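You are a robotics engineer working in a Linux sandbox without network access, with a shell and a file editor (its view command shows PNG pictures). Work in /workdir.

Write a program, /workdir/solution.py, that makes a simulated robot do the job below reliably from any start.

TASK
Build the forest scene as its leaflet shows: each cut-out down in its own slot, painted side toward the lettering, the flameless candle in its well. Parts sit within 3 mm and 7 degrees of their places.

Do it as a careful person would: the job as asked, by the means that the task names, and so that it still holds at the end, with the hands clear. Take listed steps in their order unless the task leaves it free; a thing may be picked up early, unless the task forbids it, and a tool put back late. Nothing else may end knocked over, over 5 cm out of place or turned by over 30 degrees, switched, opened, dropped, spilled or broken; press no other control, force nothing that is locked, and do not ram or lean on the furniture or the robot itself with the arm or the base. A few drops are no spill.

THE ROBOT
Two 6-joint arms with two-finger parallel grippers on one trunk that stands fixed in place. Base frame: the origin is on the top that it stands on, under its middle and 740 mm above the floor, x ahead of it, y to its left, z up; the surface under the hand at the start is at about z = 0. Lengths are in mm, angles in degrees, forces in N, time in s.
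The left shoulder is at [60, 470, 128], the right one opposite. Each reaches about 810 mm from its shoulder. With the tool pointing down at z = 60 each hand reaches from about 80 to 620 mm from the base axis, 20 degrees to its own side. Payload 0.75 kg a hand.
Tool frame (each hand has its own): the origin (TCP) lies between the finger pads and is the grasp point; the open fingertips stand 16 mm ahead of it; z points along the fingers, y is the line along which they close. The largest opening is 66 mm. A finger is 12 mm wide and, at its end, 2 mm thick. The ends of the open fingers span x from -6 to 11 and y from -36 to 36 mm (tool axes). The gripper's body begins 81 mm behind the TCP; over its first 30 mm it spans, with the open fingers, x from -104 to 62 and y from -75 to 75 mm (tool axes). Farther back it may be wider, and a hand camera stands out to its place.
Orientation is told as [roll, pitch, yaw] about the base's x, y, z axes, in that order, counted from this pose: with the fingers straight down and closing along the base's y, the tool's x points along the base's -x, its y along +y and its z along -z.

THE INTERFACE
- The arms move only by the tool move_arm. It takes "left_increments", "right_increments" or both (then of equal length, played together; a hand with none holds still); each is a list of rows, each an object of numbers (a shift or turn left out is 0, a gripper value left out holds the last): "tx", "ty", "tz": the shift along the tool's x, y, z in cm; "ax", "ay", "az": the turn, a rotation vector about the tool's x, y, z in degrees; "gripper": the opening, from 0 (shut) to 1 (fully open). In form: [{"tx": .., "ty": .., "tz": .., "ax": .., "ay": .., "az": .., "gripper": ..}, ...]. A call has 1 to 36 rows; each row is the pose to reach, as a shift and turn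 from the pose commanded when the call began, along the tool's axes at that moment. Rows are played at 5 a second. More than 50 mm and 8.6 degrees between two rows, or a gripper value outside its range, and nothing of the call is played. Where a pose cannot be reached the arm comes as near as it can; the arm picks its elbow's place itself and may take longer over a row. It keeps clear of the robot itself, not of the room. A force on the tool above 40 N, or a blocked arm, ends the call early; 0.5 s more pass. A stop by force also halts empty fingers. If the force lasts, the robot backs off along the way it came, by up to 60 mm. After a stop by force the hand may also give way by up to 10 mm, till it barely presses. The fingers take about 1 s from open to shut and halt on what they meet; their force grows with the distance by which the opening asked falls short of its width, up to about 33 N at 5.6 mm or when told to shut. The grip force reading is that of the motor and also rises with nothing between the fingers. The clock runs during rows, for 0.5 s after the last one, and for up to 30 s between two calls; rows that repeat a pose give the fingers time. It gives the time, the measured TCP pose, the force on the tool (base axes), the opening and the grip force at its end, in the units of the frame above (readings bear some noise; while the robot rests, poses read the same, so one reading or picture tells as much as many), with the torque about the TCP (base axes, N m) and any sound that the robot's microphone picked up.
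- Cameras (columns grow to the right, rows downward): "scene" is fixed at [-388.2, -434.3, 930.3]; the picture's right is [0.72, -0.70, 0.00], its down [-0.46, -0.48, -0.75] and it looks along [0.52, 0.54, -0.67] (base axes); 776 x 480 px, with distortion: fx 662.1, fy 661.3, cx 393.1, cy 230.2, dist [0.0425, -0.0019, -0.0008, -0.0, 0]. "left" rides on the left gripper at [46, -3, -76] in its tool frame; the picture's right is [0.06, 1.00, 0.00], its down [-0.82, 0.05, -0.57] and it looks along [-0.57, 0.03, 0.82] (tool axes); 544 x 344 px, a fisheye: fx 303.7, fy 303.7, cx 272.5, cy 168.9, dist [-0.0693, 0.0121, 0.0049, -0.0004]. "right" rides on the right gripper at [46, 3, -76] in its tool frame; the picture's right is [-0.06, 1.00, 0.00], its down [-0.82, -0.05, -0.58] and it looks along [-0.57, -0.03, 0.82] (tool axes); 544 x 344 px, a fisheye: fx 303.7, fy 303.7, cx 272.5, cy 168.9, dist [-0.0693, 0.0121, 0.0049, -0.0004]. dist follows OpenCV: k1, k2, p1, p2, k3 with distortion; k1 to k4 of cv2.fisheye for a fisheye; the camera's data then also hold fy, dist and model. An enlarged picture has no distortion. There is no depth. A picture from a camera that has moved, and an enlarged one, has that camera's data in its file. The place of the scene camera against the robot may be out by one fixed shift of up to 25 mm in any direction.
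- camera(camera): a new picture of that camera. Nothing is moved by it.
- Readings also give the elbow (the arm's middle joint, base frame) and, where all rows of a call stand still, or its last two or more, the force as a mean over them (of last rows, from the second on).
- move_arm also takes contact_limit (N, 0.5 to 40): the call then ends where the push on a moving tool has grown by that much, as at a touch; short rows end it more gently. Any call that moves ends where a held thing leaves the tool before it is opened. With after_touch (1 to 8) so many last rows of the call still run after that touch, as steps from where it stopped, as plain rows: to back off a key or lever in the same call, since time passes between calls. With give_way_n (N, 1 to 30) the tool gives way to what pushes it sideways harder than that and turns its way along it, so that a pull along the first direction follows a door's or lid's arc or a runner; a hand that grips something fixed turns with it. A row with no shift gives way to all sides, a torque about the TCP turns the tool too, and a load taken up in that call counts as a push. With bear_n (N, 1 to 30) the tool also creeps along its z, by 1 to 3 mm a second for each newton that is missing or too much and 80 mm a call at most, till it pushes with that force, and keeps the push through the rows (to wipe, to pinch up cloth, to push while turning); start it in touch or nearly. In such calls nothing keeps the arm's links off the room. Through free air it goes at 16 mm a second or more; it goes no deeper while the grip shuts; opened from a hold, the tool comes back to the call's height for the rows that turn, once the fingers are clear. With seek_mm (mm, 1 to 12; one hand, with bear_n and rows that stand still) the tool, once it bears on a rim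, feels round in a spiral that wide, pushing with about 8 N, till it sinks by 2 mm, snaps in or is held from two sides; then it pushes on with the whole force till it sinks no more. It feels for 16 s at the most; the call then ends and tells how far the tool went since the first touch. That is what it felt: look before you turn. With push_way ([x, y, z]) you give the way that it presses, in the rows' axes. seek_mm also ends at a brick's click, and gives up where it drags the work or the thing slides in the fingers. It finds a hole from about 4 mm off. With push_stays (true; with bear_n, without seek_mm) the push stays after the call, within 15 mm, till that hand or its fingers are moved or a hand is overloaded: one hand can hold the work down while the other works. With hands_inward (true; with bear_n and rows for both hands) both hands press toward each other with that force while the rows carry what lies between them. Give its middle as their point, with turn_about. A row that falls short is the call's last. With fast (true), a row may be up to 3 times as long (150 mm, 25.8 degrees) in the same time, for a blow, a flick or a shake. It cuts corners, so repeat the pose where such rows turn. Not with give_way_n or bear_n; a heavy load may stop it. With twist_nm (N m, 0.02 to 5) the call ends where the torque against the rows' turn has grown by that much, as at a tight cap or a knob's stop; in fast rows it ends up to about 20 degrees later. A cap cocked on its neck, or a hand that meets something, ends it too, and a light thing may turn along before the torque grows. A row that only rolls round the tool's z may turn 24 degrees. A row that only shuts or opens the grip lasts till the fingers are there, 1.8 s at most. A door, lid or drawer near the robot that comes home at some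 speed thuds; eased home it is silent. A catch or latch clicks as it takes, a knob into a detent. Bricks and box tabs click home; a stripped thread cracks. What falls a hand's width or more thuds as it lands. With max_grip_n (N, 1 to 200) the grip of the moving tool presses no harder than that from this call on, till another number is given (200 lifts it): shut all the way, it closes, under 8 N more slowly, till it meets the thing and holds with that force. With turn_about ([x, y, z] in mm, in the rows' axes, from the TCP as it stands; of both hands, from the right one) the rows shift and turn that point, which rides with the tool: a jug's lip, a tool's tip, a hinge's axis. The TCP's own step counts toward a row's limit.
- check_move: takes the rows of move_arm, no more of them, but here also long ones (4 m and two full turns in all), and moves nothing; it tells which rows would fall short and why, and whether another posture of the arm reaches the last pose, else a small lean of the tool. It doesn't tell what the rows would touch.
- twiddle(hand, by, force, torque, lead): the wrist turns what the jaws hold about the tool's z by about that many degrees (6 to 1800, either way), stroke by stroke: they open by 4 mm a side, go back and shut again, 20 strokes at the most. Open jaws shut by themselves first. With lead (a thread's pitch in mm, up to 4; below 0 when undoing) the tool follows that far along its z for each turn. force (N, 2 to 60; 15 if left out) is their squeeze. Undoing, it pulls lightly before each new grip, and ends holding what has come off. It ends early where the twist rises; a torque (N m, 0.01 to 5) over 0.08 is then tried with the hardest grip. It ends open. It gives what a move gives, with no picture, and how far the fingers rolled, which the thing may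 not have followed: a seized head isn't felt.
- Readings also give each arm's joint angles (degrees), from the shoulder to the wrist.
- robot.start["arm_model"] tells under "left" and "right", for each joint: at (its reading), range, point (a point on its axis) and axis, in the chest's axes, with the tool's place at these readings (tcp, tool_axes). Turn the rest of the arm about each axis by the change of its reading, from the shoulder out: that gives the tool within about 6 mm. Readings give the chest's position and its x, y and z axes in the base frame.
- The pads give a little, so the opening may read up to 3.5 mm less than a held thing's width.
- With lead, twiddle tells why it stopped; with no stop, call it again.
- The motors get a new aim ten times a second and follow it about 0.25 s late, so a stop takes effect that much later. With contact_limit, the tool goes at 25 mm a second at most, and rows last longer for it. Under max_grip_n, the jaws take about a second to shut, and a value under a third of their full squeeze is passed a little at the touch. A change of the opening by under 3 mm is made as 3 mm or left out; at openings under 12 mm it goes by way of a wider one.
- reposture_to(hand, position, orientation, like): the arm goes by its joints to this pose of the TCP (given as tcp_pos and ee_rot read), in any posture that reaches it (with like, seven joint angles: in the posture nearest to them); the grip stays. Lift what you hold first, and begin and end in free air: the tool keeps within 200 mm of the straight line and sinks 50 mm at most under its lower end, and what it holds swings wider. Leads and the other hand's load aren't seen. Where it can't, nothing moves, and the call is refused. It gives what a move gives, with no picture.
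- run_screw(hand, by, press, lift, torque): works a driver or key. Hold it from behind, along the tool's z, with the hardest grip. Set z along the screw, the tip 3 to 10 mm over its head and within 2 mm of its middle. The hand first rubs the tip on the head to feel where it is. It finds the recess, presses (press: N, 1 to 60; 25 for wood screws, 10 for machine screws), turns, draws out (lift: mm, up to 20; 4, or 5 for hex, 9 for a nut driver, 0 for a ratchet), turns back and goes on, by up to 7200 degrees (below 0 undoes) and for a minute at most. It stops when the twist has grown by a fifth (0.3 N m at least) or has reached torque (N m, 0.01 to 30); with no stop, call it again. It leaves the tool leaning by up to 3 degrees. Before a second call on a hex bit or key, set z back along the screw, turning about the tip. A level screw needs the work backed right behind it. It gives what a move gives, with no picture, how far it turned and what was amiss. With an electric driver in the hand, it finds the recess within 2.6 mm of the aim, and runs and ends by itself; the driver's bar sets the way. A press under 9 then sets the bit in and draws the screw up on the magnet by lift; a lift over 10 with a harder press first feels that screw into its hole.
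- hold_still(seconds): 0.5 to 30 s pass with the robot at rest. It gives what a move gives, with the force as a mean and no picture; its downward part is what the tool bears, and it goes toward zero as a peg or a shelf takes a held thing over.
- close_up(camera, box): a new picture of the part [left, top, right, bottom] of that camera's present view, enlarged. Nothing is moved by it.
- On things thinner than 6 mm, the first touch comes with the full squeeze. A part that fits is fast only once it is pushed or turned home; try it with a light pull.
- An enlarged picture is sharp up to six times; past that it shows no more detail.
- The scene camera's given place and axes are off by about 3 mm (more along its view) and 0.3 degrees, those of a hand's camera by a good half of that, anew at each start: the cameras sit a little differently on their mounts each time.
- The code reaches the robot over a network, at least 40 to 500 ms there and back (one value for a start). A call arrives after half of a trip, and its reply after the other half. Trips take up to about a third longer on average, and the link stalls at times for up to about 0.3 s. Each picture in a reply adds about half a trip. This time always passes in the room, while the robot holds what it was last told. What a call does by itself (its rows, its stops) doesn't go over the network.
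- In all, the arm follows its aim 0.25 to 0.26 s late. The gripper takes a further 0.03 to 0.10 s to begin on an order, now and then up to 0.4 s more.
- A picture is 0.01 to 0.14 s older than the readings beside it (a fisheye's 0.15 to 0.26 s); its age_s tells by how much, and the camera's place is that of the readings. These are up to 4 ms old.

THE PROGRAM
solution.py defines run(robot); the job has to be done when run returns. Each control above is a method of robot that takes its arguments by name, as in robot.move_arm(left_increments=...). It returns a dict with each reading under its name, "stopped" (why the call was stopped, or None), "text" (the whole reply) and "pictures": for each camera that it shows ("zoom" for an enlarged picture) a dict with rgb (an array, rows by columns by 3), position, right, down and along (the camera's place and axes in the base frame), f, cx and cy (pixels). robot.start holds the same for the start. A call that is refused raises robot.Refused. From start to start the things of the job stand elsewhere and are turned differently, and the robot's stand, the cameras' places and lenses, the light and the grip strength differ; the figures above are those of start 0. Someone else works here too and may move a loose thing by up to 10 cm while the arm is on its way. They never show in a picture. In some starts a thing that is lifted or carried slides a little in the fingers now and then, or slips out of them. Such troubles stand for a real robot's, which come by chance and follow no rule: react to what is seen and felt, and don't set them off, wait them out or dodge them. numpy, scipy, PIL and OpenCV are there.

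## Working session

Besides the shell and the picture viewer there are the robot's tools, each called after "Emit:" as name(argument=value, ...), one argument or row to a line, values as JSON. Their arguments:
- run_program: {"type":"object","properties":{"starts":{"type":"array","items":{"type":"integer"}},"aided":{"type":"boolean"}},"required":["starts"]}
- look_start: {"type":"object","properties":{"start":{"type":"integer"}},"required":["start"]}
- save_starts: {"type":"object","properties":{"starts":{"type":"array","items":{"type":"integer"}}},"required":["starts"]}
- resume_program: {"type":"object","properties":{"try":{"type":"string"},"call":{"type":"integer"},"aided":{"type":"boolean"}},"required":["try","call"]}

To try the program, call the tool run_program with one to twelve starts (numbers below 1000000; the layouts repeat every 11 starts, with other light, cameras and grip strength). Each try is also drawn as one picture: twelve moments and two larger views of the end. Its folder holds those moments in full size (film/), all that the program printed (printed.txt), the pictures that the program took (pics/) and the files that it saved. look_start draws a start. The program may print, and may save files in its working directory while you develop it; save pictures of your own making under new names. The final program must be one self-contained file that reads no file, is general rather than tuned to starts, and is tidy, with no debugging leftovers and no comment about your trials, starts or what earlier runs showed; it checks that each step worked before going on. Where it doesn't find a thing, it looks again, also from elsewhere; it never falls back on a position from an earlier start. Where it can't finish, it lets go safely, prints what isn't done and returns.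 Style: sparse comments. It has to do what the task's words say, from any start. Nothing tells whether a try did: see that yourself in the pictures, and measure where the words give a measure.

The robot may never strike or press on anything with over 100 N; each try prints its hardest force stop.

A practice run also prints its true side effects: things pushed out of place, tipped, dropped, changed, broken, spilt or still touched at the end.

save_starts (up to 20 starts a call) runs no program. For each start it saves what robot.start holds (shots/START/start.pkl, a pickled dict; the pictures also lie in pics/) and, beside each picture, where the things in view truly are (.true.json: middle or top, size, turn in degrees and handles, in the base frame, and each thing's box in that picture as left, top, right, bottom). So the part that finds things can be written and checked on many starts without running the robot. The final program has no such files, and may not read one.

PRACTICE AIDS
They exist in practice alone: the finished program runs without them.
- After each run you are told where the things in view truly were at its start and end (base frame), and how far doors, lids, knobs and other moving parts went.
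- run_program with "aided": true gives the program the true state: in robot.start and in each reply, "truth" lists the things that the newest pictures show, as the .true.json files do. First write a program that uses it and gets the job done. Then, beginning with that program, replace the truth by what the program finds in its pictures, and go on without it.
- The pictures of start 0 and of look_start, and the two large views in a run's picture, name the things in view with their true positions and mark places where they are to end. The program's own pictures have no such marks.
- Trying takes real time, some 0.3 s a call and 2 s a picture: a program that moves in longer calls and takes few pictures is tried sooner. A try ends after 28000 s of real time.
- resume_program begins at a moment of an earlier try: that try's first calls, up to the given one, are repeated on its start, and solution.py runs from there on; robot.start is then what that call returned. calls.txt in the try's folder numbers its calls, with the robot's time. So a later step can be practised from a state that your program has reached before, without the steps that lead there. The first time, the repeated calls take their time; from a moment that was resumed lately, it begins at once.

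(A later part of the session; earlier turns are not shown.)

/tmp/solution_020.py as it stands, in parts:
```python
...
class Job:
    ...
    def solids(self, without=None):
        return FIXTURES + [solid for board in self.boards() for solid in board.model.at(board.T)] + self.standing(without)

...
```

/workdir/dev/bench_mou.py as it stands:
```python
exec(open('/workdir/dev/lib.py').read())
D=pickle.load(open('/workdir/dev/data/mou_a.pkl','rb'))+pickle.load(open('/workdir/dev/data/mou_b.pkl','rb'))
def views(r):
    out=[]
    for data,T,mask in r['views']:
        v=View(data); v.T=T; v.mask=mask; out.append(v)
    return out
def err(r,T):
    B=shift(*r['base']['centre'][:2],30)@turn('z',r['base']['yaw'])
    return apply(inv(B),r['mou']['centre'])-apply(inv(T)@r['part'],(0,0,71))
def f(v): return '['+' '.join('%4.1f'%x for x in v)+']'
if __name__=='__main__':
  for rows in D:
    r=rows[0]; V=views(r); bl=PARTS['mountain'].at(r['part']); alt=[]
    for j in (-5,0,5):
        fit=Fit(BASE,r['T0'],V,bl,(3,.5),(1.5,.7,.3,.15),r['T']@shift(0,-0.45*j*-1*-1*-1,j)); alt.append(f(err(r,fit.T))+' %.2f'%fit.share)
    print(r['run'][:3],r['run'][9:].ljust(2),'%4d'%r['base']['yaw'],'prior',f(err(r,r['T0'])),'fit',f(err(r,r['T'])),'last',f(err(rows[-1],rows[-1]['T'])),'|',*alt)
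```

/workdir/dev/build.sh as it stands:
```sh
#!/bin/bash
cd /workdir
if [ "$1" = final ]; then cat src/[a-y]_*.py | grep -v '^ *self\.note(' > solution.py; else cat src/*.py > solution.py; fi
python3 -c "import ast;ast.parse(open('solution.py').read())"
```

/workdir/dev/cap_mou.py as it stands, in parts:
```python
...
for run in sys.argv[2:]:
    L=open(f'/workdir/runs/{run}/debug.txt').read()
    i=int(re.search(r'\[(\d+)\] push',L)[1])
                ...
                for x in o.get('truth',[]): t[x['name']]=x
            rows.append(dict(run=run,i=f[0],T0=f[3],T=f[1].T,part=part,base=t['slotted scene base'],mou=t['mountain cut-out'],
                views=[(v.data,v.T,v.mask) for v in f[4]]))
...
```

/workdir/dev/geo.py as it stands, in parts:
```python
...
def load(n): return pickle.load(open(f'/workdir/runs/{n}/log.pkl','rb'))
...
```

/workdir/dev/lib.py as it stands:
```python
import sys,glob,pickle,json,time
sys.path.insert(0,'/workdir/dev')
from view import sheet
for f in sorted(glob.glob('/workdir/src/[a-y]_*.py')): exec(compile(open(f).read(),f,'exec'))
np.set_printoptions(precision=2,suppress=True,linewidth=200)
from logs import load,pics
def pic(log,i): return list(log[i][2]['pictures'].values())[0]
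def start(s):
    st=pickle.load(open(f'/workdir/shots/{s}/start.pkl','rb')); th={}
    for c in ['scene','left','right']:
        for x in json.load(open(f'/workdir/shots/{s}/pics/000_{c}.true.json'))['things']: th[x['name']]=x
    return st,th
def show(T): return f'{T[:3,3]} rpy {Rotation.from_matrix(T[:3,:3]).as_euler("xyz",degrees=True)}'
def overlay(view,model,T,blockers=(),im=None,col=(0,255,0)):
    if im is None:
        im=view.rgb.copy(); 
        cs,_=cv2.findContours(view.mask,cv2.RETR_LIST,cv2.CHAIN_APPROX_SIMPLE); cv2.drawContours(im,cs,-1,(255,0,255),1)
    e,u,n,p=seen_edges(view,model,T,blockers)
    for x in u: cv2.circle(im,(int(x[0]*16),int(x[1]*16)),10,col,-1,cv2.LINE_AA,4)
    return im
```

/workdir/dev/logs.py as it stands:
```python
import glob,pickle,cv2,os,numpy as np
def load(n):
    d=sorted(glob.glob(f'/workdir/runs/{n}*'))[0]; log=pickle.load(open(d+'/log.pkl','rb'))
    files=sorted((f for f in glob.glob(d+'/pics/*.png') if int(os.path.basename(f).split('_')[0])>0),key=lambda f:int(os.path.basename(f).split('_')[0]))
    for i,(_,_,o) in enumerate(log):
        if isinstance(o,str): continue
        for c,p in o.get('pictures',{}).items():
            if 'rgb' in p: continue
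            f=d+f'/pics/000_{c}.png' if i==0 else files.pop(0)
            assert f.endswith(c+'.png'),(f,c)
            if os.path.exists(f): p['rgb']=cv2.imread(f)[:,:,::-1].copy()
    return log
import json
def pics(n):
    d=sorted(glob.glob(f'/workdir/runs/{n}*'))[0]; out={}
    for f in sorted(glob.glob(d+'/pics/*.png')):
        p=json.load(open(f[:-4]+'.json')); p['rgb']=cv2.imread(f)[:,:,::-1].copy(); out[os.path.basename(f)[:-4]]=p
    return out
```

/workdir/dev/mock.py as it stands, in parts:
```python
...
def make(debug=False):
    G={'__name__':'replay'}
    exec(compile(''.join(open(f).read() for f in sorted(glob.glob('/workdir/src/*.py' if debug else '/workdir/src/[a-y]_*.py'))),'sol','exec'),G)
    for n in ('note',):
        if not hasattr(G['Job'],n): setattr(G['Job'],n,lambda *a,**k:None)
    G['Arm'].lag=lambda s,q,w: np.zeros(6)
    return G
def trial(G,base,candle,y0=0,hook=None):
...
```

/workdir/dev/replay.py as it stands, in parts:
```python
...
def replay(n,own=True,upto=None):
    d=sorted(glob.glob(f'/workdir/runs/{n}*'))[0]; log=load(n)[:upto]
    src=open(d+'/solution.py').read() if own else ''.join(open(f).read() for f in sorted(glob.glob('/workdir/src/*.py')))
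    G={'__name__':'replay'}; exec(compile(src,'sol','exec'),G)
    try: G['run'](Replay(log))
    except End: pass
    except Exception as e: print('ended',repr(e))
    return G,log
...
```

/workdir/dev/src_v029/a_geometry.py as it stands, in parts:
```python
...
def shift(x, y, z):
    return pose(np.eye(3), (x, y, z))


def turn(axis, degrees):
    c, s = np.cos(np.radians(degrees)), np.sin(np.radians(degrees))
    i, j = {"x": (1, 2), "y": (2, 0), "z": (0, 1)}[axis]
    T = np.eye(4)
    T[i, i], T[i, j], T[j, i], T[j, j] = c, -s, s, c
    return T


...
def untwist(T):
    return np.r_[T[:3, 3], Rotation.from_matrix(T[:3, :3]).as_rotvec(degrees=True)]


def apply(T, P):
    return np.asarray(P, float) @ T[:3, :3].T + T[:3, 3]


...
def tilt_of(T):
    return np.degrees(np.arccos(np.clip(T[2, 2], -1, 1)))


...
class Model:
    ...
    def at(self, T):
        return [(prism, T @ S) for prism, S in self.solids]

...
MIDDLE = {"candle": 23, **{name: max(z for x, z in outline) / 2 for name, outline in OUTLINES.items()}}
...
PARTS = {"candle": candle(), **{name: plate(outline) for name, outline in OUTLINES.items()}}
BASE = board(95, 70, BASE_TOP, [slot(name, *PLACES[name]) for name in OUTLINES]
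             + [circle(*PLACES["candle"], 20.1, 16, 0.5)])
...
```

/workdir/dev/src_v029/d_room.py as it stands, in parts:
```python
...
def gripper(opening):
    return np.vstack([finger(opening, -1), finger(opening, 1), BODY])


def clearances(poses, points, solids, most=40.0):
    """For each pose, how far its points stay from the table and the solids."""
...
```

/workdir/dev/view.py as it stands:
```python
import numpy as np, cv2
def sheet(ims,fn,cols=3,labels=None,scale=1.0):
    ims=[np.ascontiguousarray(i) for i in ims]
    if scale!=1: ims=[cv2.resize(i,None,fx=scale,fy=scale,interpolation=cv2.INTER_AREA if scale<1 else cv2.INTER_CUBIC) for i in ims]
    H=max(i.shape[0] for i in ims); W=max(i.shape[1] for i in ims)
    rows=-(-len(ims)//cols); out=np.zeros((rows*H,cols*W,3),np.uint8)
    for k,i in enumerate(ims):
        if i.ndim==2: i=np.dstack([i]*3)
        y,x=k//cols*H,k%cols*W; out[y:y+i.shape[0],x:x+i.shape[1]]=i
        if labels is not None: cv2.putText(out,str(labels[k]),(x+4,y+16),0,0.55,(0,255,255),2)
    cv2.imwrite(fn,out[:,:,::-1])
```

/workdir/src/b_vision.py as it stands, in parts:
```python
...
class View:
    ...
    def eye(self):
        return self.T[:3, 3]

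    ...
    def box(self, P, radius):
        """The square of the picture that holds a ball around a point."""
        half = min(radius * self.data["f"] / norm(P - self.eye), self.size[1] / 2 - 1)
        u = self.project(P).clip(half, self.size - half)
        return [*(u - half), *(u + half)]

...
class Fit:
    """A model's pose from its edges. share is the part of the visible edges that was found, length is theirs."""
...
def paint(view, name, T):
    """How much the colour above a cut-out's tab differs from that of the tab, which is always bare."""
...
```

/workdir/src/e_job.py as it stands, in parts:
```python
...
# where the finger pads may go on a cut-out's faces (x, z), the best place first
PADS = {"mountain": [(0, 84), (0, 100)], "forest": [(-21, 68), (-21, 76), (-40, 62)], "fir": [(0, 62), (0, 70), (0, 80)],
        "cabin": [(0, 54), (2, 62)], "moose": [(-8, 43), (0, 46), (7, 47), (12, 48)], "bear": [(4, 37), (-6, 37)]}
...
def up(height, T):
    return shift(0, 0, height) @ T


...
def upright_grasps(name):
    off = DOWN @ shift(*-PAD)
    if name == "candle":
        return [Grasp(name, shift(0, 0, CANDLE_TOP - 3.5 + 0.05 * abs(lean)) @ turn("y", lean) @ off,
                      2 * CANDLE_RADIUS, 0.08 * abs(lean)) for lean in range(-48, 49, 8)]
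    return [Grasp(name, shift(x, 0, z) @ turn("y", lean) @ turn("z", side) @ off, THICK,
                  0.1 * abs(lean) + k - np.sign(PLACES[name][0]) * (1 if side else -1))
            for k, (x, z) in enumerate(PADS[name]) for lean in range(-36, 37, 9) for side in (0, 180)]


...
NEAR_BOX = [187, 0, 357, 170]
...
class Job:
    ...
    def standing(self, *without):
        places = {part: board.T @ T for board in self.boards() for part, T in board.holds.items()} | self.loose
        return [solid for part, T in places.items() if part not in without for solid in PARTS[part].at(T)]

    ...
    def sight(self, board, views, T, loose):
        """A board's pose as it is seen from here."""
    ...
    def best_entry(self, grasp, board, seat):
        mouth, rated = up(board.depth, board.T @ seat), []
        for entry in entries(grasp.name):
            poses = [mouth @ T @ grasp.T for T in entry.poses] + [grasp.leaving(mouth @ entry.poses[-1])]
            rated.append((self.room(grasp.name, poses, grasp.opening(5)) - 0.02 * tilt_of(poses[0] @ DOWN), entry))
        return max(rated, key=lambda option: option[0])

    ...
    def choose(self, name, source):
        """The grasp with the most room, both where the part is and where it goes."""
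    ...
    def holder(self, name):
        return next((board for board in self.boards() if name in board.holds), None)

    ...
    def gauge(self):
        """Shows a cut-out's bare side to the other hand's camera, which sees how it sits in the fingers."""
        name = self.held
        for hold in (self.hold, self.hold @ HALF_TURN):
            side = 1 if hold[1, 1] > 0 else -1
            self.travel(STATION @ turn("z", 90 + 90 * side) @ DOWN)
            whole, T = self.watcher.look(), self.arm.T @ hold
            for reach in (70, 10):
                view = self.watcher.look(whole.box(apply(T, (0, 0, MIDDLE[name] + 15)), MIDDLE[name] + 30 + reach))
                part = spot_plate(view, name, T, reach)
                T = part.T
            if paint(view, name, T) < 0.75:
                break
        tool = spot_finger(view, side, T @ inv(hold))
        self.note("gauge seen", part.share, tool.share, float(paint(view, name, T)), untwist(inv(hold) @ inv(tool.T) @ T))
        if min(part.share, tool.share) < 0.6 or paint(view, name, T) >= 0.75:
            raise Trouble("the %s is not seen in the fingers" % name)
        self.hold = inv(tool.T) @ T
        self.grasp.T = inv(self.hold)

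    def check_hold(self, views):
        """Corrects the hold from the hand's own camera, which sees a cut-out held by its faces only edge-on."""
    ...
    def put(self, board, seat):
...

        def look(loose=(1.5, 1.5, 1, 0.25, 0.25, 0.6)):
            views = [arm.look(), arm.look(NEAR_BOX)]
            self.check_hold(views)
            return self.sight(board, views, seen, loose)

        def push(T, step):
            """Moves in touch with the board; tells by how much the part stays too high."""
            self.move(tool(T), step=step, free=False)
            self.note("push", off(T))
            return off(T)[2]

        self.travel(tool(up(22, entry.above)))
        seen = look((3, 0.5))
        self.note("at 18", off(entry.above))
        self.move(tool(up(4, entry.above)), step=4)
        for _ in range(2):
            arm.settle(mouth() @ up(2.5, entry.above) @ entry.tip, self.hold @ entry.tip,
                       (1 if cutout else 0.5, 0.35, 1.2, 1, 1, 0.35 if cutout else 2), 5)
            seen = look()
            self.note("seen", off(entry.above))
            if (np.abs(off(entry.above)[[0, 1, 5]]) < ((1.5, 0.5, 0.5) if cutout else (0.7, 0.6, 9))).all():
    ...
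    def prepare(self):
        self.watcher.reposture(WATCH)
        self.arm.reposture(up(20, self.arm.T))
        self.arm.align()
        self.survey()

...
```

```bash
cd /workdir && cat > /tmp/b2.py <<'E'
__name__='x'; exec(open('/workdir/dev/bench_mou.py').read())
def about(P,loose):
    A=np.eye(6); A[:3,3:]=np.radians(np.cross(np.eye(3),P)).T
    return A.T@np.diag(np.array(loose,float)**-2)@A
E=[]
for rows in D:
    alt=[]; e=[]
    for h,l1,l2 in ((0,(3,3,3,.5,.5,.5),(1.5,1.5,1,.25,.25,.6)),(0,(3,3,.3,1,1,.5),(1.5,1.5,.15,.25,.25,.6)),(290,(2,2,.3,1,1,.5),(1,1,.15,.4,.4,.6)),(290,(3,3,.3,1.5,1.5,.5),(1.5,1.5,.15,.5,.5,.6)),(290,(1,1,.5,1.5,1.5,.5),(.7,.7,.2,.5,.5,.6))):
        T=rows[0]['T0']
        for k,r in enumerate(rows):
            T=Fit(BASE,T,views(r),PARTS['mountain'].at(r['part']),about((0,54*(h>0),h),l2 if k else l1)).T
        foot=err(r,T); alt.append(f(foot)); e.append(foot)
    E.append(e); print(r['run'][9:].ljust(2),'%4d'%r['base']['yaw'],*alt)
print('rms    ',*[f(x) for x in np.sqrt((np.array(E)**2).mean(0))])
E
timeout 400 python3 /tmp/b2.py
```

```text
16  -50 [ 0.6  1.5  1.0] [ 1.2  1.5  0.8] [ 0.3  2.0  0.1] [ 0.9  1.9  0.1] [-0.1  2.1  0.0]
17  -50 [ 1.3  0.8  1.4] [ 0.6 -1.3  1.3] [ 1.4  1.4 -0.2] [ 1.6  1.3 -0.1] [ 1.1  1.5 -0.1]
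19  150 [-0.8 -2.9  2.6] [-0.5 -2.2  0.8] [-0.2 -2.7  1.8] [-0.5 -2.6  1.7] [-0.0 -3.0  2.5]
20   81 [ 0.7 -0.1  3.3] [ 0.7  0.3  2.2] [ 0.9  0.5  1.9] [ 0.8  0.4  1.9] [ 0.9  0.4  2.1]
21  117 [-1.3 -2.1  4.8] [ 0.1 -0.3  0.3] [-0.1 -0.9  1.8] [-0.2 -0.8  1.6] [-0.1 -1.5  2.9]
22  -34 [-0.3 -0.2  0.4] [-0.6 -0.4  1.1] [-0.2  0.1 -0.3] [-0.1  0.0 -0.2] [-0.0  0.4 -0.9]
27  -50 [ 0.9  2.1 -0.7] [ 0.2 -1.1  2.2] [ 0.5  1.8 -0.0] [ 0.8  1.8 -0.0] [ 0.3  2.0 -0.5]
24 -179 [-0.9 -2.5  4.4] [ 0.4 -0.6 -0.2] [-0.0 -1.3  1.4] [-0.1 -1.2  1.2] [-0.1 -2.0  2.1]
25  105 [ 0.1 -0.8  1.0] [ 0.1 -1.1  1.7] [ 0.3 -1.5  2.3] [ 0.3 -1.5  2.2] [ 0.6 -1.6  2.6]
26  -38 [-0.9  0.3  1.3] [-0.7 -0.1  2.0] [-0.6  0.6  0.5] [-0.8  0.6  0.6] [-0.3  1.0 -0.7]
10  117 [-0.4 -2.3  4.3] [ 0.8 -0.6  0.1] [ 0.6 -1.2  1.6] [ 0.5 -1.2  1.5] [ 0.5 -1.8  2.8]
8   150 [-1.1 -2.6  4.6] [ 0.0 -1.8 -0.0] [-0.1 -2.3  1.6] [-0.3 -1.5  1.5] [ 0.0 -3.1  2.5]
7   -53 [-0.3 -0.2  0.7] [-0.4 -0.5  1.4] [-0.3  0.1  0.0] [-0.2 -0.0  0.1] [-0.4  0.4 -0.6]
30  150 [-0.3 -1.2  1.9] [ 0.2 -0.6  0.4] [-0.0 -0.8  1.1] [-0.0 -0.8  1.0] [-0.2 -1.3  1.9]
rms     [ 0.8  1.7  2.8] [ 0.6  1.1  1.3] [ 0.5  1.4  1.3] [ 0.7  1.3  1.2] [ 0.5  1.8  1.9]
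```

```bash
cd /workdir && cat > dev/bench_put.py <<'E'
import sys,re,io,contextlib; sys.path.insert(0,'/workdir/dev')
from replay import *
inv=np.linalg.inv
for run in sys.argv[1:]:
    L=open(f'/workdir/runs/{run}/debug.txt').read()
    firsts=[int(x) for x in re.findall(r'\[(\d+)\] at 18',L)]; seens=[int(x) for x in re.findall(r'\[(\d+)\] seen',L)]
    with contextlib.redirect_stdout(io.StringIO()): G,log=replay(run)
    g=type('g',(),G); F=G['DBG']['fits']; groups=[]
    for k,f in enumerate(F):
        if f[2] is g.BASE and len(f[4])==2 and f[0] in firsts+seens:
            if f[0] in firsts: groups.append([])
            groups[-1].append((f,F[k-1]))
    for gr in groups:
        f,p=gr[-1]; name=next(n for n,m in g.PARTS.items() if m is p[2]); t={}
        for n,kk,o in log[:f[0]+1]:
            for x in o.get('truth',[]): t[x['name']]=x
        b=t['slotted scene base']; c=t['flameless candle' if name=='candle' else name+' cut-out']['centre']
        cx=0 if name=='candle' else np.mean(g.PARTS[name].solids[0][0].box[:,0])
        true=g.apply(inv(g.shift(*b['centre'][:2],30)@g.turn('z',b['yaw'])),c); out=[]; feet=[]
        for l1,l2 in (((3,.5),(1.5,1.5,1,.25,.25,.6)),((3,3,.3,1,1,.5),(1.5,1.5,.15,.25,.25,.6))):
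            T=gr[0][0][3]
            for k,(ff,_) in enumerate(gr): T=g.Fit(g.BASE,T,ff[4],ff[5],l2 if k else l1).T
            out+=list(true-g.apply(inv(T)@p[1].T,(cx,0,g.MIDDLE[name]))); feet.append(g.untwist(inv(T)@p[1].T))
        print(run,name,*np.round(out,2),*np.round((feet[1]-feet[0])[[0,1,2,5]],2),flush=True)
    del G,log,F,groups,g
E
cat > /tmp/go.sh <<'E'
ulimit -v 3000000; export OMP_NUM_THREADS=1 OPENBLAS_NUM_THREADS=1
for s in 16 17 19 20 21 22 23 24 25 26; do echo 029_start$s; done | xargs -P2 -n1 timeout 400 python3 dev/bench_put.py > /tmp/put.txt
E
timeout 570 bash /tmp/go.sh; python3 - <<'E'
import numpy as np
R=[l.split() for l in open('/tmp/put.txt')]; np.set_printoptions(precision=2,suppress=True,linewidth=200)
for n in 'mountain candle forest fir cabin moose bear'.split():
    A=np.array([r[2:] for r in R if r[1]==n],float); print(n.ljust(8),len(A),'rms',np.sqrt((A**2).mean(0)),'max diff',np.abs(A[:,6:]).max(0))
E
```

```text
mountain 11 rms [0.96 1.88 3.06 1.17 1.29 2.1  0.49 0.38 2.25 0.21] max diff [1.03 1.14 4.53 0.42]
candle   10 rms [0.74 0.74 0.64 0.73 0.69 0.85 0.14 0.19 0.5  0.11] max diff [0.27 0.4  1.   0.23]
forest   10 rms [1.64 0.53 2.39 1.57 0.78 3.   0.56 0.28 1.53 0.15] max diff [0.91 0.58 3.3  0.35]
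fir      11 rms [0.48 1.08 3.34 0.69 1.21 3.62 0.28 0.2  0.65 0.02] max diff [0.67 0.45 1.57 0.03]
cabin    10 rms [0.33 0.67 2.08 0.92 0.62 2.65 0.58 0.21 0.92 0.2 ] max diff [1.13 0.53 2.24 0.43]
moose    10 rms [0.76 0.59 0.68 1.15 0.74 0.79 0.6  0.1  0.72 0.08] max diff [1.01 0.27 1.27 0.23]
bear     10 rms [0.82 0.65 1.38 0.9  0.71 1.49 0.06 0.06 0.27 0.03] max diff [0.11 0.13 0.42 0.06]
```

```bash
cd /workdir && cat > /tmp/pads.py <<'E'
import sys; sys.path.insert(0,'/workdir/dev')
import mock,glob,numpy as np,pickle
G=mock.make(); g=type('g',(),G)
for d in sorted(glob.glob('/workdir/runs/029_*')):
    log=pickle.load(open(d+'/log.pkl','rb')); t={x['name']:x for x in log[0][2]['truth']}
    b=t['slotted scene base']; y0=t['mountain cut-out']['centre'][1]-400
    rob,job=mock.trial(G,(*b['centre'][:2],b['yaw']),(350,170),y0); job.prepare(); out=[]
    for n in g.ORDER:
        if n not in ('candle','mountain'):
            h=job.holder(n); src=h.T@h.holds[n]; x,_=job.choose(n,src); m,e=job.best_entry(x,job.base,job.base.seats[n])
            mouth=g.up(12,job.base.T@job.base.seats[n]); gap=g.clearances([mouth@T@x.T for T in e.poses],g.gripper(11),job.standing(n)).min()
            p=g.apply(x.T,g.PAD); out.append('%s %3.0f,%2.0f l%2.0f g%4.1f'%(n[:3],p[0],p[2],g.tilt_of(x.T@g.DOWN),gap))
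        if job.holder(n): del job.holder(n).holds[n]
        job.base.holds[n]=job.base.seats[n]
    print(d[-2:],' | '.join(out),flush=True)
E
timeout 250 python3 /tmp/pads.py | sed -n '1p;4,7p;9,10p'
python3 - <<'E'
p='src/e_job.py'; s=open(p).read()
s=s.replace('"forest": [(-21, 68), (-21, 76), (-40, 62)]','"forest": [(-21, 68), (-21, 76), (-40, 50)]')
s=s.replace('0.1 * abs(lean) + k - np.sign','0.1 * abs(lean) + 2 * k - np.sign')
old=s[s.index("        def look(loose=(1.5"):s.index("        def push(T, step):")]
new='''        def look(first=False):
            views = [arm.look(), arm.look(NEAR_BOX)]
            self.check_hold(views)
            if name == "mountain":  # it hides half of the base, and the rest tells the height poorly
                return self.sight(board, views, seen, (3, 3, 0.3, 1, 1, 0.5) if first else (1.5, 1.5, 0.15, 0.25, 0.25, 0.6))
            return self.sight(board, views, seen, (3, 0.5) if first else (1.5, 1.5, 1, 0.25, 0.25, 0.6))

'''
s=s.replace(old,new).replace("seen = look((3, 0.5))","seen = look(first=True)")
s=s.replace("paint(view, name, T) < 0.75","paint(view, name, T) < 0.55").replace("paint(view, name, T) >= 0.75","paint(view, name, T) >= 0.55")
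open(p,'w').write(s)
E
echo; timeout 250 python3 /tmp/pads.py | sed -n '1p;4,7p;9,10p'
```

```text
16 for -21,76 l27 g 4.9 | fir   0,80 l 0 g 6.9 | cab   0,54 l18 g12.8 | moo  12,48 l 0 g11.7 | bea   4,37 l 0 g 3.2
19 for -21,76 l27 g 4.9 | fir   0,80 l 0 g 6.9 | cab   0,54 l18 g12.8 | moo  12,48 l 0 g11.7 | bea   4,37 l 0 g 3.2
20 for -21,76 l27 g 4.9 | fir   0,80 l 9 g 7.6 | cab   0,54 l18 g12.8 | moo  12,48 l 0 g11.7 | bea   4,37 l 0 g 3.3
21 for -40,62 l18 g 5.7 | fir   0,80 l 0 g 6.8 | cab   0,54 l18 g12.8 | moo   7,47 l 9 g 9.9 | bea   4,37 l 0 g 3.2
22 for -21,76 l27 g 4.9 | fir   0,80 l 9 g 7.6 | cab   0,54 l18 g12.8 | moo  12,48 l 0 g11.7 | bea   4,37 l 0 g 3.2
24 for -21,76 l27 g 4.9 | fir   0,80 l 0 g 6.9 | cab   0,54 l18 g12.8 | moo  12,48 l 0 g11.7 | bea   4,37 l 0 g 3.3
25 for -40,62 l18 g 5.7 | fir   0,80 l 0 g 6.8 | cab   0,54 l18 g12.8 | moo   7,47 l 9 g 9.9 | bea   4,37 l 0 g 3.3

16 for -21,68 l36 g 5.2 | fir   0,62 l 9 g 3.6 | cab   0,54 l18 g12.8 | moo   0,46 l 9 g 8.3 | bea   4,37 l 0 g 3.2
19 for -21,68 l27 g 3.3 | fir   0,62 l 9 g 3.6 | cab   0,54 l18 g12.8 | moo   0,46 l 9 g 8.3 | bea   4,37 l 0 g 3.2
20 for -21,68 l27 g 2.9 | fir   0,62 l 9 g 3.6 | cab   0,54 l18 g12.8 | moo  12,48 l 0 g11.7 | bea   4,37 l 0 g 3.3
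21 for -21,68 l36 g 4.9 | fir   0,62 l 9 g 3.6 | cab   0,54 l18 g12.8 | moo   7,47 l 9 g 9.9 | bea   4,37 l 0 g 3.2
22 for -21,68 l36 g 5.2 | fir   0,62 l 9 g 3.6 | cab   0,54 l18 g12.8 | moo  12,48 l 0 g11.7 | bea   4,37 l 0 g 3.2
24 for -21,68 l36 g 5.2 | fir   0,62 l 9 g 3.6 | cab   0,54 l18 g12.8 | moo   0,46 l 9 g 8.3 | bea   4,37 l 0 g 3.3
25 for -21,68 l36 g 4.9 | fir   0,62 l 9 g 3.6 | cab   0,54 l18 g12.8 | moo  -8,43 l18 g 7.1 | bea   4,37 l 0 g 3.3
```

```bash
cd /workdir && python3 - <<'E'
p='src/e_job.py'; s=open(p).read()
s=s.replace('"forest": [(-21, 68), (-21, 76), (-40, 50)], "fir": [(0, 62), (0, 70), (0, 80)]','"forest": [(-21, 72), (-21, 78), (-40, 54)], "fir": [(0, 68), (0, 74), (0, 80)]')
open(p,'w').write(s)
E
timeout 250 python3 /tmp/pads.py | sed -n '1p;4,7p;9,10p'; timeout 200 python3 dev/mock.py | grep -v built; dev/build.sh
```

```text
16 for -21,72 l36 g 6.3 | fir   0,68 l 0 g 3.9 | cab   0,54 l18 g12.8 | moo   0,46 l 9 g 8.3 | bea   4,37 l 0 g 3.2
19 for -21,72 l27 g 4.1 | fir   0,68 l 0 g 3.9 | cab   0,54 l18 g12.8 | moo   0,46 l 9 g 8.3 | bea   4,37 l 0 g 3.2
20 for -21,72 l27 g 3.3 | fir   0,68 l 9 g 5.0 | cab   0,54 l18 g12.8 | moo  12,48 l 0 g11.7 | bea   4,37 l 0 g 3.3
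21 for -21,72 l18 g 2.9 | fir   0,68 l 0 g 3.9 | cab   0,54 l18 g12.8 | moo   7,47 l 9 g 9.9 | bea   4,37 l 0 g 3.2
22 for -21,72 l36 g 6.3 | fir   0,68 l 9 g 5.0 | cab   0,54 l18 g12.8 | moo  12,48 l 0 g11.7 | bea   4,37 l 0 g 3.2
24 for -21,72 l36 g 6.3 | fir   0,68 l 0 g 3.9 | cab   0,54 l18 g12.8 | moo   0,46 l 9 g 8.3 | bea   4,37 l 0 g 3.3
25 for -21,72 l18 g 2.9 | fir   0,68 l 0 g 3.9 | cab   0,54 l18 g12.8 | moo  -8,43 l18 g 7.1 | bea   4,37 l 0 g 3.3
(184, 160, -36) ok 7 135 475 10.4
(115, 198, 147) ok 7 125 405 11.1
(136, 209, -50) ok 7 131 455 11.4
(177, 212, -38) ok 7 133 471 12.1
```

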